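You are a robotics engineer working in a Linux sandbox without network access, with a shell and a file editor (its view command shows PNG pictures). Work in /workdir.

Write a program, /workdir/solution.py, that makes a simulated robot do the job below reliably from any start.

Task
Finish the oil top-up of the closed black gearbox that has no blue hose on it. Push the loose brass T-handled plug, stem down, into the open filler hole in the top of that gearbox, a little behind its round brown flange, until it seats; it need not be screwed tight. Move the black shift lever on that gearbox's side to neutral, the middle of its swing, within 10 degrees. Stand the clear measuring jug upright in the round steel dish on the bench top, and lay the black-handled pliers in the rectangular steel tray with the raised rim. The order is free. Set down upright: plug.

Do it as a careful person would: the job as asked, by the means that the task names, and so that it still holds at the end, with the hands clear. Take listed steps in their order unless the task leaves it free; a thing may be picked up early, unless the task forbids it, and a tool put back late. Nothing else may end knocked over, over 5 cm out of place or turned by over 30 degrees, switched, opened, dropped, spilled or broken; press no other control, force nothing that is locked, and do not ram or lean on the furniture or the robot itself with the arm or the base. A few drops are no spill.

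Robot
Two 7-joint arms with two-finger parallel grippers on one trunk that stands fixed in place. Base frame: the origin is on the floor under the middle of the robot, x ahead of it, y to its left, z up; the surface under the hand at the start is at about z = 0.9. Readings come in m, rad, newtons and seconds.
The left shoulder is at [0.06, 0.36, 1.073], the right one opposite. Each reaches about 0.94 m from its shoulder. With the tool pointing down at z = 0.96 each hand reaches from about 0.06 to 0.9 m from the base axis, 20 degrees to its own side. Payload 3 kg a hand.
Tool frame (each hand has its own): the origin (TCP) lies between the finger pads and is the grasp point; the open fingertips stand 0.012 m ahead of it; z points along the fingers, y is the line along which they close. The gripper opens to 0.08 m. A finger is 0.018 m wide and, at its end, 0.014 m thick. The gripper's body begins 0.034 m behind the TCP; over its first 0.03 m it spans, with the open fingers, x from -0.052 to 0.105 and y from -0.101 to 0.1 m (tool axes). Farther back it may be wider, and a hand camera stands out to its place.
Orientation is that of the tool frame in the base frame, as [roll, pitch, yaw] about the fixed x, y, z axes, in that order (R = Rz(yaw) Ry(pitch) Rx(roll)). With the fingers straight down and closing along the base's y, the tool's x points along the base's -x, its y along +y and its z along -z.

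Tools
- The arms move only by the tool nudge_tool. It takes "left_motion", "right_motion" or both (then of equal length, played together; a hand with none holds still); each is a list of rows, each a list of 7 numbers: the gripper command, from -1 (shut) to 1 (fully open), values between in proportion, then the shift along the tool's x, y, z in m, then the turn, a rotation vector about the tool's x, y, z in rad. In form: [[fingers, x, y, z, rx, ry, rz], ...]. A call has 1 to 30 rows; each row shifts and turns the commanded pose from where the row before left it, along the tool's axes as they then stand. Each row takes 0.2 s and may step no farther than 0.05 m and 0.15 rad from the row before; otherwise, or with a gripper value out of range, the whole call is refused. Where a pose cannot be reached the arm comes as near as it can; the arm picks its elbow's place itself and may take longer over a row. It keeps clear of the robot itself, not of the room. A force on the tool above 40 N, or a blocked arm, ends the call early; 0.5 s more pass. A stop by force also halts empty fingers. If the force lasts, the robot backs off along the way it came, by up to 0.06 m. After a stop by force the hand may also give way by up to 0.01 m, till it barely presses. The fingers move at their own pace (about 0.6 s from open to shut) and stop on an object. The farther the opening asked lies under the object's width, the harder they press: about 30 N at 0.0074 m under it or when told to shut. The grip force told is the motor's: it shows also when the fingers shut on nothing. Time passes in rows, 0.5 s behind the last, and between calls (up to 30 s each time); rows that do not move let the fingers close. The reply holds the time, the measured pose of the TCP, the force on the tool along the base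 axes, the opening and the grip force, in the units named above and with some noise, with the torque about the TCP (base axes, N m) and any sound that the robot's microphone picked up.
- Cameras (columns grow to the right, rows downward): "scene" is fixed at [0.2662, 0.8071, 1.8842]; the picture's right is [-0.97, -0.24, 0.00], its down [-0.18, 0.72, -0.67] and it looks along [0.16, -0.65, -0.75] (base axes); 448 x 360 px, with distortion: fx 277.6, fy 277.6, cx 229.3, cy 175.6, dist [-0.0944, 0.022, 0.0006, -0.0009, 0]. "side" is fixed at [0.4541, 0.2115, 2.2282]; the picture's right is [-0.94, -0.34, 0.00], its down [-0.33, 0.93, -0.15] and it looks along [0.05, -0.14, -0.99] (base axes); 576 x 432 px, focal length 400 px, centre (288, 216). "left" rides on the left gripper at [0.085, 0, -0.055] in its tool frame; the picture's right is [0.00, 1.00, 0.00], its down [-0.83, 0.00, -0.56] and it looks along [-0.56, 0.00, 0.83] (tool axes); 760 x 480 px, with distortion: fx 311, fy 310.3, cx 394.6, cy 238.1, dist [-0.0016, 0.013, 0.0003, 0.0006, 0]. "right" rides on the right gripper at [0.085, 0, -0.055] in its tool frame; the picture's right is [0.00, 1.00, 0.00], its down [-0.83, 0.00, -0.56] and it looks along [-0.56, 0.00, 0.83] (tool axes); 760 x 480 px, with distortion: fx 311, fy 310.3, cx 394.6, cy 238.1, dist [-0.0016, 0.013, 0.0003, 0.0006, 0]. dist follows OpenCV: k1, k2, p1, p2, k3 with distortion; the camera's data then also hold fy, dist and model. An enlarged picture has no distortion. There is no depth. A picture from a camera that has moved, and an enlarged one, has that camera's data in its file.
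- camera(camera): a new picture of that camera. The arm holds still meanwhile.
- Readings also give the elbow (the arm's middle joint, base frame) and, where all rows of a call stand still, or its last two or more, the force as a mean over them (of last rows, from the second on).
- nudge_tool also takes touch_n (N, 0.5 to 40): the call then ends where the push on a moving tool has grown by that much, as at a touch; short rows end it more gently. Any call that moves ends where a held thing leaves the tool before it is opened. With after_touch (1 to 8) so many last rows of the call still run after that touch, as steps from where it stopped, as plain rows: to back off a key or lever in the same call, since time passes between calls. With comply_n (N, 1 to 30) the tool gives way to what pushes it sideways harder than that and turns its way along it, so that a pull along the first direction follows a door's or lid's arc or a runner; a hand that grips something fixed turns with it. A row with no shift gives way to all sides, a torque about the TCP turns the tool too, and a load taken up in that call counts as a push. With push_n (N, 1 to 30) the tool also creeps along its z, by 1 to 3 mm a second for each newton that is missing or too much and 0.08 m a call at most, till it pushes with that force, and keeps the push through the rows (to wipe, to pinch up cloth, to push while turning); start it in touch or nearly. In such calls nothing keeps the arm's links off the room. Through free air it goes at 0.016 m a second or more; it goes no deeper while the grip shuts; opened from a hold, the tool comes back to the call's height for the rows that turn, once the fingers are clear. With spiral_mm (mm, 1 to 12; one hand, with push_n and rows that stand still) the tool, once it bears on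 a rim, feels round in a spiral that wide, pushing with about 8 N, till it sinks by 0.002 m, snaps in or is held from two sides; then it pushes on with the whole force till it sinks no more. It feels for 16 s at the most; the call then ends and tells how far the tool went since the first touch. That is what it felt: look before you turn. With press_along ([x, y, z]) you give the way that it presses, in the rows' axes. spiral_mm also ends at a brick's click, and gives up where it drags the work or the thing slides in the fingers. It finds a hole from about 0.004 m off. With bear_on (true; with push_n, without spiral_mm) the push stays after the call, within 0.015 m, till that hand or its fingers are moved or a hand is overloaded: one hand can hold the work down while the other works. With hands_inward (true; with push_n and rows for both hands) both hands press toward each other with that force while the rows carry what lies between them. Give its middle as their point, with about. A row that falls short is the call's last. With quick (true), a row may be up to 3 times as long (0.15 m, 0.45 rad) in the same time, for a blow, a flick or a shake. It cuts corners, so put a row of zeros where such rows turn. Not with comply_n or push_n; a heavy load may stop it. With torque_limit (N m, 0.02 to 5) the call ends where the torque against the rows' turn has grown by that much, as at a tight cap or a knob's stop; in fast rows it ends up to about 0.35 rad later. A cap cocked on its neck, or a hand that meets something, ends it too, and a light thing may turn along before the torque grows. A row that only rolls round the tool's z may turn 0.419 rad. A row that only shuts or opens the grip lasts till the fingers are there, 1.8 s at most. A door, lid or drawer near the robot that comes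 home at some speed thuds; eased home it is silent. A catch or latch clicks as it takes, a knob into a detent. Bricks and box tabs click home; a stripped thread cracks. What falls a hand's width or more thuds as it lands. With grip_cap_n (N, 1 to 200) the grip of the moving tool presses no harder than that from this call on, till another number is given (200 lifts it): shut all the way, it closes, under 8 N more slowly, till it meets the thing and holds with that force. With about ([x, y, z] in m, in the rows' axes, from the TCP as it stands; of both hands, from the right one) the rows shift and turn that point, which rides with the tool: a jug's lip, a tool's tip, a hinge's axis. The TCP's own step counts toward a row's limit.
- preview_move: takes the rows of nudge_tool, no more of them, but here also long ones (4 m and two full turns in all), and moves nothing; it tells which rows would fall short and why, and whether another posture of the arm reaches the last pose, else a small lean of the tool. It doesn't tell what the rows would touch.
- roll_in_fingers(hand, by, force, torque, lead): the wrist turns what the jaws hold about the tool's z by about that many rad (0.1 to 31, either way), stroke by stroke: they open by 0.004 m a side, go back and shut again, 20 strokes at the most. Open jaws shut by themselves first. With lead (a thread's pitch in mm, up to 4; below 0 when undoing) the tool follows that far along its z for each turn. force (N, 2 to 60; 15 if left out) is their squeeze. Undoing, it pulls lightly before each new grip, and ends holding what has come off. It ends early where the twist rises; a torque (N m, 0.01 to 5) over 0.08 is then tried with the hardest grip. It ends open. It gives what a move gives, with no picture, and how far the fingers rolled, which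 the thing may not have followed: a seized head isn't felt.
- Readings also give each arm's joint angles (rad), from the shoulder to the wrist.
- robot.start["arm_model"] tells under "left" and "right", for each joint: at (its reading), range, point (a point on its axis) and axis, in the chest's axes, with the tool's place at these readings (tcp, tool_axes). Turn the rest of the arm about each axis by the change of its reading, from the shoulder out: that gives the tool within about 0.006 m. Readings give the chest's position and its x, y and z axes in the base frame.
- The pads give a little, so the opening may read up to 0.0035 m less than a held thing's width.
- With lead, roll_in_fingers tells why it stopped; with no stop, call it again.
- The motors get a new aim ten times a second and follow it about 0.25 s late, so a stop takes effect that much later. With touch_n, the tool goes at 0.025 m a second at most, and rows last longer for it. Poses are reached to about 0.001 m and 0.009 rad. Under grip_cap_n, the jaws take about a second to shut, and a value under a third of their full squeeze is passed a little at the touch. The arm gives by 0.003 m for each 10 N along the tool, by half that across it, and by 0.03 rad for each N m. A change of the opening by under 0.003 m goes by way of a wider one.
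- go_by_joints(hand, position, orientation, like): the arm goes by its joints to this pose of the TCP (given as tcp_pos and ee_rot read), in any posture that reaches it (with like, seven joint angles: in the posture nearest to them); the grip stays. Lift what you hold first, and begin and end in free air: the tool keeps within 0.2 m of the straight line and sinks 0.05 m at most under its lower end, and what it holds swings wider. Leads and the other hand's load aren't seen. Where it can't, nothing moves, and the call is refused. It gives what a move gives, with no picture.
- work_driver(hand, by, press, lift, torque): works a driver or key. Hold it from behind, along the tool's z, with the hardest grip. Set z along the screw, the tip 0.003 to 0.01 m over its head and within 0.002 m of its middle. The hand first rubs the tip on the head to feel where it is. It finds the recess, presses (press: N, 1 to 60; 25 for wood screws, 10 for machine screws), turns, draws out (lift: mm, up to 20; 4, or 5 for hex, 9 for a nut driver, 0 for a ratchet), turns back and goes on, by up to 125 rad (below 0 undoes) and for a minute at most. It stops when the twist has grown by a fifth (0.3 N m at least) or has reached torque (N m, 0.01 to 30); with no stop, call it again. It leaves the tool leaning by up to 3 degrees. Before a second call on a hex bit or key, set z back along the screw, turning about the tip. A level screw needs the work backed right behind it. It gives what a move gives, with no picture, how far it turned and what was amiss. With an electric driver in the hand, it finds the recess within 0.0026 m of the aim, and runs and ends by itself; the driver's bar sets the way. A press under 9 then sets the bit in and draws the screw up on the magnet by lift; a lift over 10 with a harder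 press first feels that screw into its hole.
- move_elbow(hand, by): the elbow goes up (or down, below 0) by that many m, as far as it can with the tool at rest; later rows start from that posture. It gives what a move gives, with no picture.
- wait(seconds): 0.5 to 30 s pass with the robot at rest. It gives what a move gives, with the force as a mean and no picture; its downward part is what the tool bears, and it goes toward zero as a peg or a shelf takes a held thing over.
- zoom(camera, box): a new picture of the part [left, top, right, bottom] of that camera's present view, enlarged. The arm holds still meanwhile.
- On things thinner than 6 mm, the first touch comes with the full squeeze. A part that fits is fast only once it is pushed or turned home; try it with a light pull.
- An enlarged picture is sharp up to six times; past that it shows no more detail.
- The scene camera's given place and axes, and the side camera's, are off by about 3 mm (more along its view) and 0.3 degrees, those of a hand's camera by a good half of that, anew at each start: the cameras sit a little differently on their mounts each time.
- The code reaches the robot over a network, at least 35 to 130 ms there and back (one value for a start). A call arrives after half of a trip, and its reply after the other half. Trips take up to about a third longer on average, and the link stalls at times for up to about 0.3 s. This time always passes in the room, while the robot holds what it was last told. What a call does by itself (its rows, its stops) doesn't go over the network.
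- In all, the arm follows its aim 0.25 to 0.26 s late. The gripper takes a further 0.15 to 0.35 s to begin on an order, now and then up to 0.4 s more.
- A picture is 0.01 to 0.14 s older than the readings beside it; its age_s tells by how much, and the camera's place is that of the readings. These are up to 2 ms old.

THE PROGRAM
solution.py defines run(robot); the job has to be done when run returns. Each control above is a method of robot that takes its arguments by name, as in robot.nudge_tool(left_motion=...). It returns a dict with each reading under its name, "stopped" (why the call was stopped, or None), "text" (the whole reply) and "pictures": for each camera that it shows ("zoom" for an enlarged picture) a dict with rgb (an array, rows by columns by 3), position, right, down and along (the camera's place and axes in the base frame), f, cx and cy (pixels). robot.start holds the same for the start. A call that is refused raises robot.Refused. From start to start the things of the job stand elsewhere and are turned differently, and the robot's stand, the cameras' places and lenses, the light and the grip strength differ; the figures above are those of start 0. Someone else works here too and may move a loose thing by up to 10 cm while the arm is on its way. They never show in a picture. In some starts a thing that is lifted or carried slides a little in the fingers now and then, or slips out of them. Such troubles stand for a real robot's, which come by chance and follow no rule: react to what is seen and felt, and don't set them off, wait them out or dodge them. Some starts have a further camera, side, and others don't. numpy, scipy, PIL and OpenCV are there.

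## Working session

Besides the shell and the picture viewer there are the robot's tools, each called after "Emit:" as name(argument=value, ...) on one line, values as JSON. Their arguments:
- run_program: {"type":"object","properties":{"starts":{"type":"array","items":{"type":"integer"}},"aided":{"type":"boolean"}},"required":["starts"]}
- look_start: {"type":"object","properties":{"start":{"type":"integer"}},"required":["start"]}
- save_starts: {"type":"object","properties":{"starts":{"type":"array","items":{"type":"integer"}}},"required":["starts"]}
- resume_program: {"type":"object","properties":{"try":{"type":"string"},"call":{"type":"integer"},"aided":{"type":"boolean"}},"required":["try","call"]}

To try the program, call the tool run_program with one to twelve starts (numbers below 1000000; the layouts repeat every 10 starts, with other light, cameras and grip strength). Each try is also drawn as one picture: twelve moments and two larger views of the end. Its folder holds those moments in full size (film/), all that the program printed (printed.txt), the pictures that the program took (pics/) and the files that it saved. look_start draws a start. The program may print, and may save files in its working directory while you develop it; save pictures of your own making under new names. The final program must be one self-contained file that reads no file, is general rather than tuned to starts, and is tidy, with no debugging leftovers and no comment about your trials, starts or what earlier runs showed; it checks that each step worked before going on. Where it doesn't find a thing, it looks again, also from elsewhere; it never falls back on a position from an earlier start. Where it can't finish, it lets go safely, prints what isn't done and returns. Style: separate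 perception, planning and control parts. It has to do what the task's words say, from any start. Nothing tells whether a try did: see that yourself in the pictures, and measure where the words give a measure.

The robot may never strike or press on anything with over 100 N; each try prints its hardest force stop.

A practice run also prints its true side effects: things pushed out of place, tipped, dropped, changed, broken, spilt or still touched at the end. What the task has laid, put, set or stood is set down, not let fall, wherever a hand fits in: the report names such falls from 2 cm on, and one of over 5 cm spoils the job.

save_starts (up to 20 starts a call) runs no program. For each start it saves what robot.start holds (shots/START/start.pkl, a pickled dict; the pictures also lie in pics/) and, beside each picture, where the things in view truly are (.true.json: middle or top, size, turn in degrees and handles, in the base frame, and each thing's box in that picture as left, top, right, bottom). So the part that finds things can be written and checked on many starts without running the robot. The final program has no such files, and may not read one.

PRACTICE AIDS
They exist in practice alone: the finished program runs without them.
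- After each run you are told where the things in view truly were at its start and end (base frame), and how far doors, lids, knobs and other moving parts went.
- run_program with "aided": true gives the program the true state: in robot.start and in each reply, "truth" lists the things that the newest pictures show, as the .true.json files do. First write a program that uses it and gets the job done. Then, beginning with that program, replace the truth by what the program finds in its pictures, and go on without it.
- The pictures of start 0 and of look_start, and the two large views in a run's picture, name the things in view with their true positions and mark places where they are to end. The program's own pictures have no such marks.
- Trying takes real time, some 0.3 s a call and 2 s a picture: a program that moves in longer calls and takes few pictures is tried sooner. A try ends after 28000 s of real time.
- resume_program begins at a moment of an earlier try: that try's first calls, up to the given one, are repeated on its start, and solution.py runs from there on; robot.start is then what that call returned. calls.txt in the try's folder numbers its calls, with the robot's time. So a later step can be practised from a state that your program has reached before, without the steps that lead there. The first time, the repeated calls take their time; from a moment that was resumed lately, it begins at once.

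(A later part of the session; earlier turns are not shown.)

Emit:
run_program(starts=[1,2,3,4,5,6], aided=true)

```text
start 1: the program ran to its end; ended at 87 s after 70 calls; force stops 0; side effects: gearbox b/cap tipped; gearbox b/cap was dropped, not set down; picture: runs/009_start1/film.png
truly, at the start (base frame, m): oil filler plug middle [0.39, 0.1, 0.918], turned -90.0 degrees; bolted gearbox middle [0.636, -0.02, 1.065], turned 90.0 degrees; bolted shift lever middle [0.565, -0.118, 1.171], turned to 31.9 degrees (shut -32.0, open 32.0); measuring jug middle [0.27, -0.122, 0.972], turned -90.0 degrees; parts dish top [0.62, -0.314, 0.914], turned -57.0 degrees; circlip pliers middle [0.522, 0.319, 0.905], turned -90.0 degrees; drying tray top [0.336, 0.28, 0.901], turned 15.0 degrees; outer mounting bolt middle [0.65, 0.183, 1.149], turned to 0.0 degrees (shut 0.0, open 9474.0); bolt shank middle [0.65, 0.157, 1.149], slid to 0.0 (shut 0.0, open 0.042); bolted output coupling middle [0.47, -0.04, 1.112], turned to 0.0 degrees (shut 0.0, open 360.0); clutch spring middle [0.812, 0.247, 1.189], turned -82.0 degrees; clutch spring middle [0.8, 0.337, 1.195], turned -82.0 degrees; clutch spring middle [0.815, 0.225, 1.165], turned -82.0 degrees; clutch spring middle [0.796, 0.363, 1.174], turned -82.0 degrees
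truly, at the end (base frame, m): oil filler plug middle [0.404, 0.075, 0.91], turned 176.0 degrees; bolted gearbox middle [0.636, -0.02, 1.065], turned 90.0 degrees; bolted shift lever middle [0.565, -0.118, 1.171], turned to 31.9 degrees (shut -32.0, open 32.0); measuring jug middle [0.619, -0.329, 0.986], turned -91.0 degrees; parts dish top [0.62, -0.314, 0.914], turned -57.0 degrees; circlip pliers middle [0.337, 0.271, 0.909], turned -165.0 degrees; drying tray top [0.336, 0.28, 0.901], turned 15.0 degrees; inner mounting bolt middle [0.65, -0.207, 1.148], turned to 0.0 degrees (shut 0.0, open 14283.0); bolt shank middle [0.65, -0.17, 1.148], slid to 0.0 (shut 0.0, open 0.063); steel parts dish middle [0.62, -0.314, 0.921], turned -57.0 degrees; bolted output coupling middle [0.47, -0.04, 1.112], turned to 0.0 degrees (shut 0.0, open 360.0); pliers handle middle [0.347, 0.305, 0.91], turned to -0.0 degrees (shut 0.0, open 14.0); drying tray middle [0.336, 0.28, 0.909], turned 15.0 degrees; outer mounting bolt middle [0.65, 0.183, 1.149], turned to 0.0 degrees (shut 0.0, open 9474.0); bolt shank middle [0.65, 0.157, 1.149], slid to 0.0 (shut 0.0, open 0.042); bolted input shaft middle [0.796, -0.04, 1.112], turned to 0.0 degrees (shut 0.0, open 360.0)
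truly, parts that move: bolted shift lever turns from -32 (shut) to 32 (open) degrees: 31.9 at the start, 31.9 to 31.9 on the way, 31.9 at the end; outer mounting bolt turns from 0 (shut) to 9474 (open) degrees: 0 at the start, 0 to 0 on the way, 0 at the end; bolt shank slides from 0 (shut) to 42 (open) mm: 0 at the start, 0 to 0 on the way, 0 at the end; bolted output coupling turns from 0 (shut) to 360 (open) degrees: 0 at the start, 0 to 0 on the way, 0 at the end; inner mounting bolt turns from 0 (shut) to 14283 (open) degrees: 0 at the start, 0 to 0 on the way, 0 at the end; bolt shank slides from 0 (shut) to 63 (open) mm: 0 at the start, 0 to 0 on the way, 0 at the end; pliers handle turns from 0 (shut) to 14 (open) degrees: -0 at the start, -0 to -0 on the way, -0 at the end; bolted input shaft turns from 0 (shut) to 360 (open) degrees: 0 at the start, 0 to 0 on the way, 0 at the end

start 2: the program ran to its end; ended at 86 s after 72 calls; force stops 0; side effects: none; picture: runs/009_start2/film.png
truly, at the start (base frame, m): oil filler plug middle [0.44, 0.2, 0.918], turned -90.0 degrees; bolted gearbox middle [0.686, 0.08, 1.065], turned 90.0 degrees; bolted shift lever middle [0.615, -0.018, 1.171], turned to 31.9 degrees (shut -32.0, open 32.0); measuring jug middle [0.35, -0.194, 0.972], turned -8.0 degrees; parts dish top [0.672, -0.245, 0.914], turned 101.0 degrees; circlip pliers middle [0.572, 0.419, 0.905], turned -90.0 degrees; drying tray top [0.373, 0.48, 0.901], turned -7.0 degrees; bolted output coupling middle [0.52, 0.06, 1.112], turned to 0.0 degrees (shut 0.0, open 360.0)
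truly, at the end (base frame, m): oil filler plug middle [0.617, 0.096, 1.208], turned -90.0 degrees; bolted gearbox middle [0.686, 0.08, 1.065], turned 90.0 degrees; bolted shift lever middle [0.615, -0.018, 1.171], turned to 31.9 degrees (shut -32.0, open 32.0); measuring jug middle [0.684, -0.244, 0.986], turned -6.0 degrees; parts dish top [0.672, -0.245, 0.914], turned 101.0 degrees; circlip pliers middle [0.37, 0.471, 0.909], turned 173.0 degrees; drying tray top [0.373, 0.48, 0.901], turned -7.0 degrees; inner mounting bolt middle [0.7, -0.107, 1.148], turned to 0.0 degrees (shut 0.0, open 14283.0); steel parts dish middle [0.672, -0.245, 0.921], turned 101.0 degrees; gauge needle middle [0.68, -0.51, 1.032], turned to 26.9 degrees (shut 0.0, open 270.0); bolt shank middle [0.7, -0.07, 1.148], slid to 0.0 (shut 0.0, open 0.063); pliers handle middle [0.393, 0.499, 0.91], turned to -0.0 degrees (shut 0.0, open 14.0); drying tray middle [0.373, 0.48, 0.909], turned -7.0 degrees; steel tongs middle [0.415, -0.436, 0.908], turned -90.0 degrees; outer mounting bolt middle [0.7, 0.283, 1.149], turned to 0.0 degrees (shut 0.0, open 9474.0); heater dial middle [0.505, -0.568, 0.936], turned to 0.0 degrees (shut 0.0, open 90.0)
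truly, parts that move: bolted shift lever turns from -32 (shut) to 32 (open) degrees: 31.9 at the start, 31.9 to 31.9 on the way, 31.9 at the end; bolted output coupling turns from 0 (shut) to 360 (open) degrees: 0 at the start, 0 to 0 on the way, 0 at the end; bolt shank slides from 0 (shut) to 42 (open) mm: 0 at the start, 0 to 0 on the way, 0 at the end; outer mounting bolt turns from 0 (shut) to 9474 (open) degrees: 0 at the start, 0 to 0 on the way, 0 at the end; pliers handle turns from 0 (shut) to 14 (open) degrees: -0 at the start, -0 to -0 on the way, -0 at the end; bolt shank slides from 0 (shut) to 63 (open) mm: 0 at the start, 0 to 0 on the way, 0 at the end; inner mounting bolt turns from 0 (shut) to 14283 (open) degrees: 0 at the start, 0 to 0 on the way, 0 at the end; bolted input shaft turns from 0 (shut) to 360 (open) degrees: 0 at the start, 0 to 0 on the way, 0 at the end

start 3: the program ran to its end; ended at 91 s after 72 calls; force stops 2, the hardest at 40 N; side effects: none; picture: runs/009_start3/film.png
truly, at the start (base frame, m): oil filler plug middle [0.44, 0.0, 0.918], turned -90.0 degrees; bolted gearbox middle [0.686, -0.12, 1.065], turned 90.0 degrees; bolted shift lever middle [0.615, -0.217, 1.171], turned to 31.9 degrees (shut -32.0, open 32.0); measuring jug middle [0.372, -0.318, 0.972], turned 71.0 degrees; parts dish top [0.623, -0.459, 0.914], turned -153.0 degrees; circlip pliers middle [0.571, 0.219, 0.905], turned -90.0 degrees; drying tray top [0.42, 0.194, 0.901], turned -83.0 degrees; bolted output coupling middle [0.52, -0.14, 1.112], turned to 0.0 degrees (shut 0.0, open 360.0); bolt shank middle [0.7, -0.27, 1.148], slid to 0.0 (shut 0.0, open 0.063); inner mounting bolt middle [0.7, -0.307, 1.148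], turned to 0.0 degrees (shut 0.0, open 14283.0)
truly, at the end (base frame, m): oil filler plug middle [0.591, -0.087, 1.204], turned -90.0 degrees; bolted gearbox middle [0.686, -0.12, 1.065], turned 90.0 degrees; bolted shift lever middle [0.615, -0.217, 1.171], turned to 31.9 degrees (shut -32.0, open 32.0); measuring jug middle [0.628, -0.446, 0.986], turned 66.0 degrees; parts dish top [0.623, -0.459, 0.914], turned -153.0 degrees; circlip pliers middle [0.584, 0.213, 0.905], turned -91.0 degrees; drying tray top [0.417, 0.195, 0.901], turned -82.0 degrees; inner mounting bolt middle [0.7, -0.307, 1.148], turned to 0.0 degrees (shut 0.0, open 14283.0); steel parts dish middle [0.623, -0.459, 0.921], turned -153.0 degrees; bolt shank middle [0.7, -0.27, 1.148], slid to 0.0 (shut 0.0, open 0.063); steel tongs middle [0.416, -0.636, 0.908], turned -90.0 degrees; bolted output coupling middle [0.52, -0.14, 1.112], turned to 0.0 degrees (shut 0.0, open 360.0); heater dial middle [0.505, -0.768, 0.936], turned to 0.0 degrees (shut 0.0, open 90.0); bolted input shaft middle [0.846, -0.14, 1.112], turned to 0.0 degrees (shut 0.0, open 360.0); yellow cord connector middle [1.024, -0.381, 0.921], turned 0.0 degrees; drying tray middle [0.417, 0.195, 0.909], turned -82.0 degrees
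truly, parts that move: bolted shift lever turns from -32 (shut) to 32 (open) degrees: 31.9 at the start, 31.9 to 31.9 on the way, 31.9 at the end; bolted output coupling turns from 0 (shut) to 360 (open) degrees: 0 at the start, 0 to 0 on the way, 0 at the end; bolt shank slides from 0 (shut) to 63 (open) mm: 0 at the start, 0 to 0 on the way, 0 at the end; inner mounting bolt turns from 0 (shut) to 14283 (open) degrees: 0 at the start, 0 to 0 on the way, 0 at the end; bolt shank slides from 0 (shut) to 42 (open) mm: 0 at the start, 0 to 0 on the way, 0 at the end; outer mounting bolt turns from 0 (shut) to 9474 (open) degrees: 0 at the start, 0 to 0 on the way, 0 at the end; pliers handle turns from 0 (shut) to 14 (open) degrees: -0 at the start, -0 to -0 on the way, -0 at the end; bolted input shaft turns from 0 (shut) to 360 (open) degrees: 0 at the start, 0 to 0 on the way, 0 at the end

start 4: the program ran to its end; ended at 89 s after 72 calls; force stops 0; side effects: none; picture: runs/009_start4/film.png
truly, at the start (base frame, m): oil filler plug middle [0.39, 0.15, 0.918], turned -90.0 degrees; bolted gearbox middle [0.636, 0.03, 1.065], turned 90.0 degrees; bolted shift lever middle [0.565, -0.068, 1.171], turned to 31.9 degrees (shut -32.0, open 32.0); measuring jug middle [0.291, -0.18, 0.972], turned -3.0 degrees; parts dish top [0.549, -0.299, 0.914], turned 85.0 degrees; circlip pliers middle [0.522, 0.369, 0.905], turned -90.0 degrees; drying tray top [0.347, 0.283, 0.901], turned -176.0 degrees; inner mounting bolt middle [0.65, -0.157, 1.148], turned to 0.0 degrees (shut 0.0, open 14283.0); bolt shank middle [0.65, -0.12, 1.148], slid to 0.0 (shut 0.0, open 0.063); bolted output coupling middle [0.47, 0.01, 1.112], turned to 0.0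 degrees (shut 0.0, open 360.0)
truly, at the end (base frame, m): oil filler plug middle [0.567, 0.046, 1.208], turned -90.0 degrees; bolted gearbox middle [0.636, 0.03, 1.065], turned 90.0 degrees; bolted shift lever middle [0.565, -0.068, 1.171], turned to 31.9 degrees (shut -32.0, open 32.0); measuring jug middle [0.562, -0.299, 0.986], turned -2.0 degrees; parts dish top [0.549, -0.299, 0.914], turned 85.0 degrees; circlip pliers middle [0.347, 0.273, 0.909], turned -176.0 degrees; drying tray top [0.347, 0.283, 0.901], turned -176.0 degrees; steel parts dish middle [0.549, -0.299, 0.921], turned 85.0 degrees; inner mounting bolt middle [0.65, -0.157, 1.148], turned to 0.0 degrees (shut 0.0, open 14283.0); gauge needle middle [0.63, -0.56, 1.032], turned to 26.9 degrees (shut 0.0, open 270.0); bolt shank middle [0.65, -0.12, 1.148], slid to 0.0 (shut 0.0, open 0.063); pliers handle middle [0.364, 0.305, 0.91], turned to -0.0 degrees (shut 0.0, open 14.0); steel tongs middle [0.365, -0.486, 0.908], turned -90.0 degrees; drying tray middle [0.347, 0.283, 0.909], turned -176.0 degrees; outer mounting bolt middle [0.65, 0.233, 1.149], turned to 0.0 degrees (shut 0.0, open 9474.0); bolt shank middle [0.65, 0.207, 1.149], slid to 0.0 (shut 0.0, open 0.042)
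truly, parts that move: bolted shift lever turns from -32 (shut) to 32 (open) degrees: 31.9 at the start, 31.9 to 31.9 on the way, 31.9 at the end; inner mounting bolt turns from 0 (shut) to 14283 (open) degrees: 0 at the start, 0 to 0 on the way, 0 at the end; bolt shank slides from 0 (shut) to 63 (open) mm: 0 at the start, 0 to 0 on the way, 0 at the end; bolted output coupling turns from 0 (shut) to 360 (open) degrees: 0 at the start, 0 to 0 on the way, 0 at the end; bolt shank slides from 0 (shut) to 42 (open) mm: 0 at the start, 0 to 0 on the way, 0 at the end; outer mounting bolt turns from 0 (shut) to 9474 (open) degrees: 0 at the start, 0 to 0 on the way, 0 at the end; pliers handle turns from 0 (shut) to 14 (open) degrees: -0 at the start, -0 to -0 on the way, -0 at the end; bolted input shaft turns from 0 (shut) to 360 (open) degrees: 0 at the start, 0 to 0 on the way, 0 at the end

start 5: the program crashed; ended at 51 s after 43 calls; force stops 0; side effects: none; picture: runs/009_start5/film.png
truly, at the start (base frame, m): oil filler plug middle [0.44, 0.2, 0.918], turned -90.0 degrees; bolted gearbox middle [0.686, 0.08, 1.065], turned 90.0 degrees; bolted shift lever middle [0.615, -0.017, 1.171], turned to 31.9 degrees (shut -32.0, open 32.0); measuring jug middle [0.44, -0.122, 0.972], turned 98.0 degrees; parts dish top [0.665, -0.194, 0.914], turned -163.0 degrees; circlip pliers middle [0.571, 0.419, 0.905], turned -90.0 degrees; drying tray top [0.41, 0.505, 0.901], turned 96.0 degrees; bolted output coupling middle [0.52, 0.06, 1.112], turned to 0.0 degrees (shut 0.0, open 360.0)
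truly, at the end (base frame, m): oil filler plug middle [0.617, 0.096, 1.208], turned -99.0 degrees; bolted gearbox middle [0.686, 0.08, 1.065], turned 90.0 degrees; bolted shift lever middle [0.615, -0.017, 1.171], turned to 31.9 degrees (shut -32.0, open 32.0); measuring jug middle [0.44, -0.122, 0.972], turned 98.0 degrees; parts dish top [0.665, -0.194, 0.914], turned -163.0 degrees; circlip pliers middle [0.578, 0.475, 0.905], turned -63.0 degrees; drying tray top [0.41, 0.505, 0.901], turned 96.0 degrees; pliers handle middle [0.543, 0.478, 0.906], turned to -0.0 degrees (shut 0.0, open 14.0); pump drive gear middle [0.661, 0.404, 0.907], turned -96.0 degrees; pump ring gear middle [0.666, 0.404, 0.907], turned -95.0 degrees; neutral switch middle [0.639, 0.354, 0.91], turned -135.0 degrees; drying tray middle [0.41, 0.505, 0.909], turned 96.0 degrees; breather middle [0.642, 0.333, 0.907], turned 37.0 degrees; pump housing middle [0.768, 0.497, 0.918], turned -90.0 degrees; blue shop towel middle [0.749, 0.429, 0.9]; shift arm middle [0.68, 0.321, 0.908], turned -109.0 degrees
truly, parts that move: bolted shift lever turns from -32 (shut) to 32 (open) degrees: 31.9 at the start, 31.9 to 31.9 on the way, 31.9 at the end; bolted output coupling turns from 0 (shut) to 360 (open) degrees: 0 at the start, 0 to 0 on the way, 0 at the end; bolt shank slides from 0 (shut) to 42 (open) mm: 0 at the start, 0 to 0 on the way, 0 at the end; outer mounting bolt turns from 0 (shut) to 9474 (open) degrees: 0 at the start, 0 to 0 on the way, 0 at the end; pliers handle turns from 0 (shut) to 14 (open) degrees: -0 at the start, -0 to -0 on the way, -0 at the end; bolt shank slides from 0 (shut) to 63 (open) mm: 0 at the start, 0 to 0 on the way, 0 at the end; inner mounting bolt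 turns from 0 (shut) to 14283 (open) degrees: 0 at the start, 0 to 0 on the way, 0 at the end; bolted input shaft turns from 0 (shut) to 360 (open) degrees: 0 at the start, 0 to 0 on the way, 0 at the end
Traceback (most recent call last):
  File "solution.py", line 110, in run
    tr = np.array(T['drying tray']['top']); ty = np.radians(T['drying tray']['yaw']); y2 = (ty + 0.5) % np.pi - np.pi - 0.5
                  ~~~~~~~~~~~~~~~~^^^^^^^
KeyError: 'top'

start 6: the program ran to its end; ended at 90 s after 72 calls; force stops 0; side effects: none; picture: runs/009_start6/film.png
truly, at the start (base frame, m): oil filler plug middle [0.39, 0.15, 0.918], turned -90.0 degrees; bolted gearbox middle [0.636, 0.03, 1.065], turned 90.0 degrees; bolted shift lever middle [0.565, -0.067, 1.171], turned to 31.9 degrees (shut -32.0, open 32.0); measuring jug middle [0.338, -0.207, 0.972], turned -91.0 degrees; parts dish top [0.53, -0.348, 0.914], turned 157.0 degrees; circlip pliers middle [0.521, 0.369, 0.905], turned -90.0 degrees; drying tray top [0.345, 0.454, 0.901], turned 89.0 degrees; bolted output coupling middle [0.47, 0.01, 1.112], turned to 0.0 degrees (shut 0.0, open 360.0); bolt shank middle [0.65, 0.207, 1.149], slid to 0.0 (shut 0.0, open 0.042); outer mounting bolt middle [0.65, 0.233, 1.149], turned to 0.0 degrees (shut 0.0, open 9474.0); bolt shank middle [0.65, -0.12, 1.148], slid to 0.0 (shut 0.0, open 0.063); inner mounting bolt middle [0.65, -0.157, 1.148], turned to 0.0 degrees (shut 0.0, open 14283.0); clutch spring middle [0.812, 0.297, 1.189], turned -82.0 degrees; clutch spring middle [0.815, 0.275, 1.165], turned -82.0 degrees; clutch spring middle [0.799, 0.387, 1.195], turned -82.0 degrees
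truly, at the end (base frame, m): oil filler plug middle [0.567, 0.046, 1.208], turned -84.0 degrees; bolted gearbox middle [0.636, 0.03, 1.065], turned 90.0 degrees; bolted shift lever middle [0.565, -0.067, 1.171], turned to 31.9 degrees (shut -32.0, open 32.0); measuring jug middle [0.529, -0.362, 0.986], turned -91.0 degrees; parts dish top [0.53, -0.348, 0.914], turned 157.0 degrees; circlip pliers middle [0.356, 0.454, 0.909], turned -91.0 degrees; drying tray top [0.345, 0.454, 0.901], turned 89.0 degrees; inner mounting bolt middle [0.65, -0.157, 1.148], turned to 0.0 degrees (shut 0.0, open 14283.0); steel parts dish middle [0.53, -0.348, 0.921], turned 157.0 degrees; bolt shank middle [0.65, -0.12, 1.148], slid to 0.0 (shut 0.0, open 0.063); steel tongs middle [0.366, -0.486, 0.908], turned -90.0 degrees; heater dial middle [0.455, -0.618, 0.936], turned to 0.0 degrees (shut 0.0, open 90.0); outer mounting bolt middle [0.65, 0.233, 1.149], turned to 0.0 degrees (shut 0.0, open 9474.0); bolted output coupling middle [0.47, 0.01, 1.112], turned to 0.0 degrees (shut 0.0, open 360.0); bolt shank middle [0.65, 0.207, 1.149], slid to 0.0 (shut 0.0, open 0.042); pliers handle middle [0.326, 0.473, 0.91], turned to -0.0 degrees (shut 0.0, open 14.0)
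truly, parts that move: bolted shift lever turns from -32 (shut) to 32 (open) degrees: 31.9 at the start, 31.9 to 31.9 on the way, 31.9 at the end; bolted output coupling turns from 0 (shut) to 360 (open) degrees: 0 at the start, 0 to 0 on the way, 0 at the end; bolt shank slides from 0 (shut) to 42 (open) mm: 0 at the start, 0 to 0 on the way, 0 at the end; outer mounting bolt turns from 0 (shut) to 9474 (open) degrees: 0 at the start, 0 to 0 on the way, 0 at the end; bolt shank slides from 0 (shut) to 63 (open) mm: 0 at the start, 0 to 0 on the way, 0 at the end; inner mounting bolt turns from 0 (shut) to 14283 (open) degrees: 0 at the start, 0 to 0 on the way, 0 at the end; pliers handle turns from 0 (shut) to 14 (open) degrees: -0 at the start, -0 to -0 on the way, -0 at the end; bolted input shaft turns from 0 (shut) to 360 (open) degrees: 0 at the start, 0 to 0 on the way, 0 at the end
```

```bash
cd /workdir; for d in runs/009*; do echo == $d; sed 's/oil filler //; s/circlip //; s/measuring //' $d/log.txt; done
```

```text
== runs/009_start1
lift plug inhand [-0. -0. 12.] -90.0 0 w 0.0071 42.2 z [0.93, 0.967]
STOP left [0.375 0.114 1.175] stopped in row 7 (left hand): the held thing left the tool; the commanded pose is now the measured one
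up plug inhand [-38.  27. 265.] 176.0 113 w 0.0001 32.5 z [0.892, 0.928]
over plug inhand [  77. -165.  342.] 176.0 113 w 0.0001 32.6 z [0.892, 0.928]
end plug [0.404, 0.075, 0.91] 176.0 113
lift pliers inhand [-21.   2.   7.] -90.0 0 w 0.0098 41.9 z [0.958, 0.973]
over pliers inhand [-22.   1.   7.] -165.0 0 w 0.0098 42.1 z [0.959, 0.974]
end pliers [0.337, 0.271, 0.909] -165.0 0
lift jug inhand [-15.  52.  60.] -91.0 0 w 0.0045 42.0 z [0.968, 1.114]
over jug inhand [-15.  52.  59.] -91.0 0 w 0.0045 42.1 z [0.968, 1.114]
end jug [0.619, -0.329, 0.986] -91.0 0
== runs/009_start2
lift plug inhand [-1.  0. 12.] -90.0 0 w 0.0073 23.1 z [0.931, 0.968]
up plug inhand [-0.  0. 12.] -90.0 0 w 0.0073 22.8 z [1.238, 1.275]
over plug inhand [-1. -0. 11.] -90.0 0 w 0.0073 23.1 z [1.223, 1.26]
end plug [0.617, 0.096, 1.208] -90.0 0
lift pliers inhand [-21.   1.   7.] -90.0 0 w 0.0097 23.0 z [0.959, 0.974]
over pliers inhand [-22.   1.   8.] 173.0 5 w 0.0097 23.4 z [0.957, 0.981]
end pliers [0.37, 0.471, 0.909] 173.0 0
lift jug inhand [-14.  53.  63.] -6.0 0 w 0.0045 22.9 z [0.969, 1.114]
over jug inhand [-15.  53.  63.] -6.0 0 w 0.0045 23.0 z [0.968, 1.114]
end jug [0.684, -0.244, 0.986] -6.0 0
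== runs/009_start3
lift plug inhand [-0. -0. 12.] -90.0 0 w 0.0072 33.6 z [0.93, 0.967]
up plug inhand [-0.  0. 12.] -90.0 0 w 0.0072 33.8 z [1.241, 1.278]
over plug inhand [-0.  1. 12.] -90.0 0 w 0.0072 33.8 z [1.225, 1.262]
end plug [0.591, -0.087, 1.204] -90.0 0
STOP left [0.552 0.254 0.922] stopped in row 1 (left hand): the force on the tool passed its limit at 40 N (the readings are from after the stop); the commanded pose is now the mea
lift pliers inhand [-20.  16.  67.] -91.0 0 w 0.0 23.9 z [0.898, 0.912]
over pliers inhand [ 45. 143.  67.] -91.0 0 w 0.0 24.3 z [0.898, 0.912]
STOP left [0.433 0.215 0.916] stopped in row 16 (left hand): the force on the tool passed its limit at 40 N (the readings are from after the stop); the commanded pose is now the me
end pliers [0.584, 0.213, 0.905] -91.0 0
h0.06 jug MOVED [0.061 0.012 0.   ] 65.0 0 hand [ 0.422 -0.348  1.086] t 68.1
lift jug inhand [-15.  52.  58.] 66.0 0 w 0.0043 34.6 z [0.969, 1.115]
over jug inhand [-14.  52.  58.] 66.0 0 w 0.0043 33.3 z [0.969, 1.115]
end jug [0.628, -0.446, 0.986] 66.0 0
== runs/009_start4
lift plug inhand [-0.  0. 12.] -90.0 0 w 0.0075 23.7 z [0.93, 0.967]
up plug inhand [ 0. -0. 13.] -90.0 0 w 0.0075 23.4 z [1.239, 1.276]
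over plug inhand [-0. -0. 12.] -90.0 0 w 0.0075 24.5 z [1.223, 1.26]
end plug [0.567, 0.046, 1.208] -90.0 0
lift pliers inhand [-20.   2.   8.] -90.0 0 w 0.0095 23.8 z [0.958, 0.973]
over pliers inhand [-21.   2.   9.] -176.0 1 w 0.0095 23.7 z [0.959, 0.975]
end pliers [0.347, 0.273, 0.909] -176.0 0
h0.06 jug MOVED [ 0.03 -0.04  0.  ] -3.0 0 hand [ 0.273 -0.236  1.086] t 66.4
h0.06 jug MOVED [ 0.005 -0.006  0.   ] -3.0 0 hand [ 0.303 -0.276  1.086] t 69.0
lift jug inhand [-14.  52.  57.] -2.0 0 w 0.0046 24.0 z [0.97, 1.116]
over jug inhand [-15.  52.  58.] -2.0 0 w 0.0046 24.0 z [0.969, 1.115]
end jug [0.562, -0.299, 0.986] -2.0 0
== runs/009_start5
lift plug inhand [-2. -0. 11.] -90.0 0 w 0.0074 28.6 z [0.929, 0.966]
up plug inhand [-1.  0. 13.] -90.0 0 w 0.0075 29.3 z [1.238, 1.276]
over plug inhand [-2.  0. 13.] -90.0 0 w 0.0075 28.9 z [1.222, 1.259]
end plug [0.617, 0.096, 1.208] -99.0 0
h0.06 pliers MOVED [0.005 0.057 0.   ] -62.0 0 hand [0.574 0.442 0.975] t 37.1
STOP left [0.572 0.499 0.977] stopped in row 6 (left hand): the held thing left the tool; the commanded pose is now the measured one
lift pliers inhand [-25.   5.  72.] -63.0 0 w 0.0 21.3 z [0.898, 0.912]
== runs/009_start6
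lift plug inhand [ 1.  0. 12.] -90.0 0 w 0.0074 44.4 z [0.93, 0.967]
up plug inhand [ 1. -0. 12.] -90.0 0 w 0.0074 44.7 z [1.24, 1.277]
over plug inhand [ 1.  0. 13.] -90.0 1 w 0.0074 44.4 z [1.224, 1.261]
end plug [0.567, 0.046, 1.208] -84.0 0
lift pliers inhand [-19.   1.   7.] -90.0 0 w 0.0094 45.1 z [0.958, 0.972]
over pliers inhand [-19.   1.   7.] -91.0 0 w 0.0094 44.7 z [0.959, 0.974]
end pliers [0.356, 0.454, 0.909] -91.0 0
lift jug inhand [14. 52. 57.] -91.0 0 w 0.0043 45.0 z [0.97, 1.116]
over jug inhand [15. 52. 57.] -91.0 0 w 0.0043 45.0 z [0.969, 1.115]
end jug [0.529, -0.362, 0.986] -91.0 0
```

```bash
cd /workdir; ls; ls runs dev; cat dev/base.py; cat dev/e6.py
```

```text
__pycache__
dev
pics
runs
shots
solution.py
start0
t1.py
t2.py
v
dev:
base.py
e1.py
e2.py
e3.py
e4.py
e5.py
e6.py
m1.py
m2.py
m3.py
mont.py

runs:
002_start0
003_start0
004_start0
005_start0
006_start0
008_start1
009_start1
009_start2
009_start3
009_start4
009_start5
009_start6
import math, pickle
import cv2
import numpy as np
from scipy.spatial.transform import Rotation as Rot

def down(yaw=0.0, lean=0.0):
    """Tool down; yaw 0: camera on the robot's side. lean>0 tilts the fingers toward the camera side"""
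    R = Rot.from_euler('z', yaw).as_matrix() @ np.diag([-1.0, 1.0, -1.0])
    return R @ Rot.from_euler('y', lean).as_matrix()

CAM = np.array([0.085, 0, -0.055]); AX = np.array([-0.563, 0, 0.8264])
class Arm:
    def __init__(s, robot, hand):
        s.robot, s.hand = robot, hand
        s.grip = 1.0
        s.read(robot.start); s.cp, s.cR = s.p.copy(), s.R.copy()
    def read(s, r):
        s.r = r
        s.p = np.array(r[s.hand + '_tcp_pos']); s.R = Rot.from_euler('xyz', r[s.hand + '_ee_rot']).as_matrix()
        return r
    def rows(s, p, R, step=0.04, turn=0.12, frm=None):
        p0, R0 = frm if frm else (s.p, s.R)
        rv = Rot.from_matrix(R0.T @ R).as_rotvec(); d = np.array(p) - p0
        n = max(1, math.ceil(np.linalg.norm(d) / step), math.ceil(np.linalg.norm(rv) / turn))
        out = []
        for i in range(n):
            Ri = R0 @ Rot.from_rotvec(rv * i / n).as_matrix()
            out.append([s.grip, *map(float, Ri.T @ d / n), *map(float, rv / n)])
        return out
    def nudge(s, rows, **k):
        return s.read(s.robot.nudge_tool(**{s.hand + '_motion': rows}, **k))
    def move(s, p, R=None, step=0.04, turn=0.12, **k):
        R = s.cR if R is None else R
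        rows = s.rows(p, R, step, turn, (s.cp, s.cR))
        for i in range(0, len(rows), 30):
            r = s.nudge(rows[i:i + 30], **k)
            if r['stopped']: break
        s.cp, s.cR = (s.p.copy(), s.R.copy()) if r['stopped'] else (np.array(p), R)
        if r['stopped'] and 'as was asked' not in r['stopped']: log('STOP', s.hand, np.round(s.p, 3), r['stopped'][:150])
        if 'heard' in r['text']: log('heard', [l for l in r['text'].split('\n') if 'heard' in l], r['t'])
        return r
    def hold(s, g, n=1, **k):
        s.grip = g
        r = s.nudge([[g, 0, 0, 0, 0, 0, 0]] * n, **k)

        return r
    def view(s, target, dist, yaw=0.0, lean=0.0, up=0.0):
        R = down(yaw, lean)
        ax = Rot.from_euler('y', up).as_matrix() @ AX
        return s.move(np.array(target) - R @ (CAM + dist * ax), R)

def proj(c, P):
    d = np.atleast_2d(P) - c['position']
    z = d @ c['along']; x = d @ c['right'] / z; y = d @ c['down'] / z
    if 'dist' in c:
        k1, k2, p1, p2, k3 = c['dist']; r2 = x * x + y * y; k = 1 + k1 * r2 + k2 * r2 ** 2 + k3 * r2 ** 3
        x, y = x * k + 2 * p1 * x * y + p2 * (r2 + 2 * x * x), y * k + p1 * (r2 + 2 * y * y) + 2 * p2 * x * y
    return np.stack([c['cx'] + c['f'] * x, c['cy'] + c.get('fy', c['f']) * y], -1)

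SAVED = {}
def shot(robot, cam, name, at=None, half=None):
    r = robot.camera(camera=cam); c = r['pictures'][cam]
    SAVED[name] = dict(c, truth=r.get('truth'))
    if at is not None:
        zoom(robot, cam, c, name + '_z', at, half)
    pickle.dump(SAVED, open('saved.pkl', 'wb'))
    return c
def zoom(robot, cam, c, name, at, half):
    u, v = proj(c, at)[0]; h = half * c['f'] / float((np.array(at) - c['position']) @ c['along'])
    H, W = c['rgb'].shape[:2]
    box = [int(max(0, u - h)), int(max(0, v - h)), int(min(W, u + h)), int(min(H, v + h))]
    r = robot.zoom(camera=cam, box=box)
    z = r['pictures']['zoom']; SAVED[name] = dict(z, box=box)

    return z
def truth(r):
    return {t['name']: t for t in r['truth']}
def log(*a):
    with open('log.txt', 'a') as f: print(*a, file=f)
def G(w): return float(np.clip(w / 0.04 - 1, -1, 1))
T = {}
def see(robot, A, n, tag, held=False):
    r = A.r; new = truth(robot.camera(camera=A.hand))
    if n not in new: log(tag, n, 'not seen', r[A.hand + '_gripper_width']); return
    t = new[n]; d = np.subtract(t['centre'], T[n]['centre']); T.update(new)
    if held: log(tag, n, 'inhand', np.round(1e3 * A.R.T @ (t['centre'] - A.p)), t['yaw'], t['tilt'], 'w', r[A.hand + '_gripper_width'], r[A.hand + '_grasp_force'], 'z', t['foot_top_z'])
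    elif tag == 'end': log(tag, n, t['centre'], t['yaw'], t['tilt'])
    elif np.linalg.norm(d) > 0.003: log(tag, n, 'MOVED', d.round(3), t['yaw'], t['tilt'], 'hand', A.p.round(3), 't', r['t'])
def run(robot):
    T.update(truth(robot.start))
    L, Rr = Arm(robot, 'left'), Arm(robot, 'right')
    piv = np.array(T['bolted shift lever']['pivot']); hole = piv + [0.006, 0.1005, 0.028]
    Rr.move([0.36, -0.35, 1.35])
    L.grip = G(0.045); n = 'oil filler plug'
    for hh in (0.12, 0.06, 0.06, 0.04):
        p = np.array([*T[n]['centre'][:2], 0.9305]); R = down(np.radians(T[n]['yaw']))
        L.move(p + [0, 0, hh], R); see(robot, L, n, f'h{hh}'); robot.wait(seconds=1)
    L.move(p, touch_n=4); L.hold(-1); L.move(p + [0, 0, 0.03], step=0.01); see(robot, L, n, 'lift', 1)
    L.move([p[0] - 0.02, p[1] + 0.02, 1.27]); see(robot, L, n, 'up', 1); h = hole + [0, 0, 0.0305]
    L.move(h + [0, 0, 0.03]); see(robot, L, n, 'over', 1)
    if L.r['left_gripper_width'] > 0.003:
        h[:2] -= (T[n]['centre'] - L.p)[:2]; L.move(h + [0, 0, 0.008]); L.move(h + [0, 0, -0.012], step=0.003, touch_n=8)
    L.hold(G(0.04)); L.move(h + [0, 0, 0.07]); see(robot, L, n, 'end')
    n = 'circlip pliers'; L.grip = G(0.026); L.move([0.5, T[n]['centre'][1], 1.28])
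    for hh in (0.12, 0.06, 0.06, 0.03):
        yaw = np.radians(T[n]['yaw']); Rz = Rot.from_euler('z', yaw + np.pi / 2).as_matrix()
        p = np.array([*T[n]['centre'][:2], 0.914]) + Rz @ [0.0075, 0.019, 0]; R = down(yaw - np.radians(25))
        L.move(p + [0, 0, hh], R); see(robot, L, n, f'h{hh}'); robot.wait(seconds=1)
    L.move(p, touch_n=4); L.hold(-1); L.move(p + [0, 0, 0.06], step=0.01); see(robot, L, n, 'lift', 1)
    tr = np.array(T['drying tray']['top']); ty = np.radians(T['drying tray']['yaw']); y2 = (ty + 0.5) % np.pi - np.pi - 0.5
    q = np.array([tr[0], tr[1], 0.93]) + Rot.from_euler('z', y2 + np.pi / 2).as_matrix() @ [0.017, 0.019, 0]
    L.move(q + [0, 0, 0.045], down(y2 - np.radians(25)), step=0.02); see(robot, L, n, 'over', 1); L.move(q - [0, 0, 0.03], step=0.004, touch_n=3)
    L.hold(G(0.026)); L.move(q + [0, 0, 0.15]); see(robot, L, n, 'end'); L.move([0.36, 0.4, 1.3], down())
    n = 'measuring jug'; Rr.grip = G(0.05)
    if n not in T: T.update(truth(robot.camera(camera='right')))
    for hh in (0.12, 0.06, 0.06, 0.04):
        jy = np.radians(T[n]['yaw']); ax = np.array(T[n]['centre']) - 0.0145 * np.array([np.cos(jy), np.sin(jy), 0])
        if hh == 0.12: best = min(((abs(((jy + s * np.pi / 2) + np.pi / 2 + np.pi) % (2 * np.pi) - np.pi), s) for s in (1, -1)))
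        th = jy + best[1] * np.pi / 2; rad = np.array([np.cos(th), np.sin(th), 0]); yaw = (th + np.pi / 2 + np.pi) % (2 * np.pi) - np.pi
        R = Rot.from_rotvec(np.cross([0, 0, 1], rad) * 0.08).as_matrix() @ down(yaw)
        p = np.array([ax[0], ax[1], 1.027]) + rad * 0.0572
        Rr.move(p + [0, 0, hh], R); see(robot, Rr, n, f'h{hh}'); robot.wait(seconds=1)
    Rr.move(p, touch_n=3); Rr.hold(-1); Rr.move(p + [0, 0, 0.07], step=0.01); see(robot, Rr, n, 'lift', 1)
    d = np.array(T['parts dish']['top']); q = np.array([d[0], d[1], 1.041]) + rad * 0.0572
    Rr.move(q + [0, 0, 0.055], step=0.02); see(robot, Rr, n, 'over', 1)
    Rr.move(q + [0, 0, -0.02], step=0.004, touch_n=3)
    Rr.hold(G(0.04)); Rr.move(q + [0, 0, 0.08], step=0.02); see(robot, Rr, n, 'end')
```

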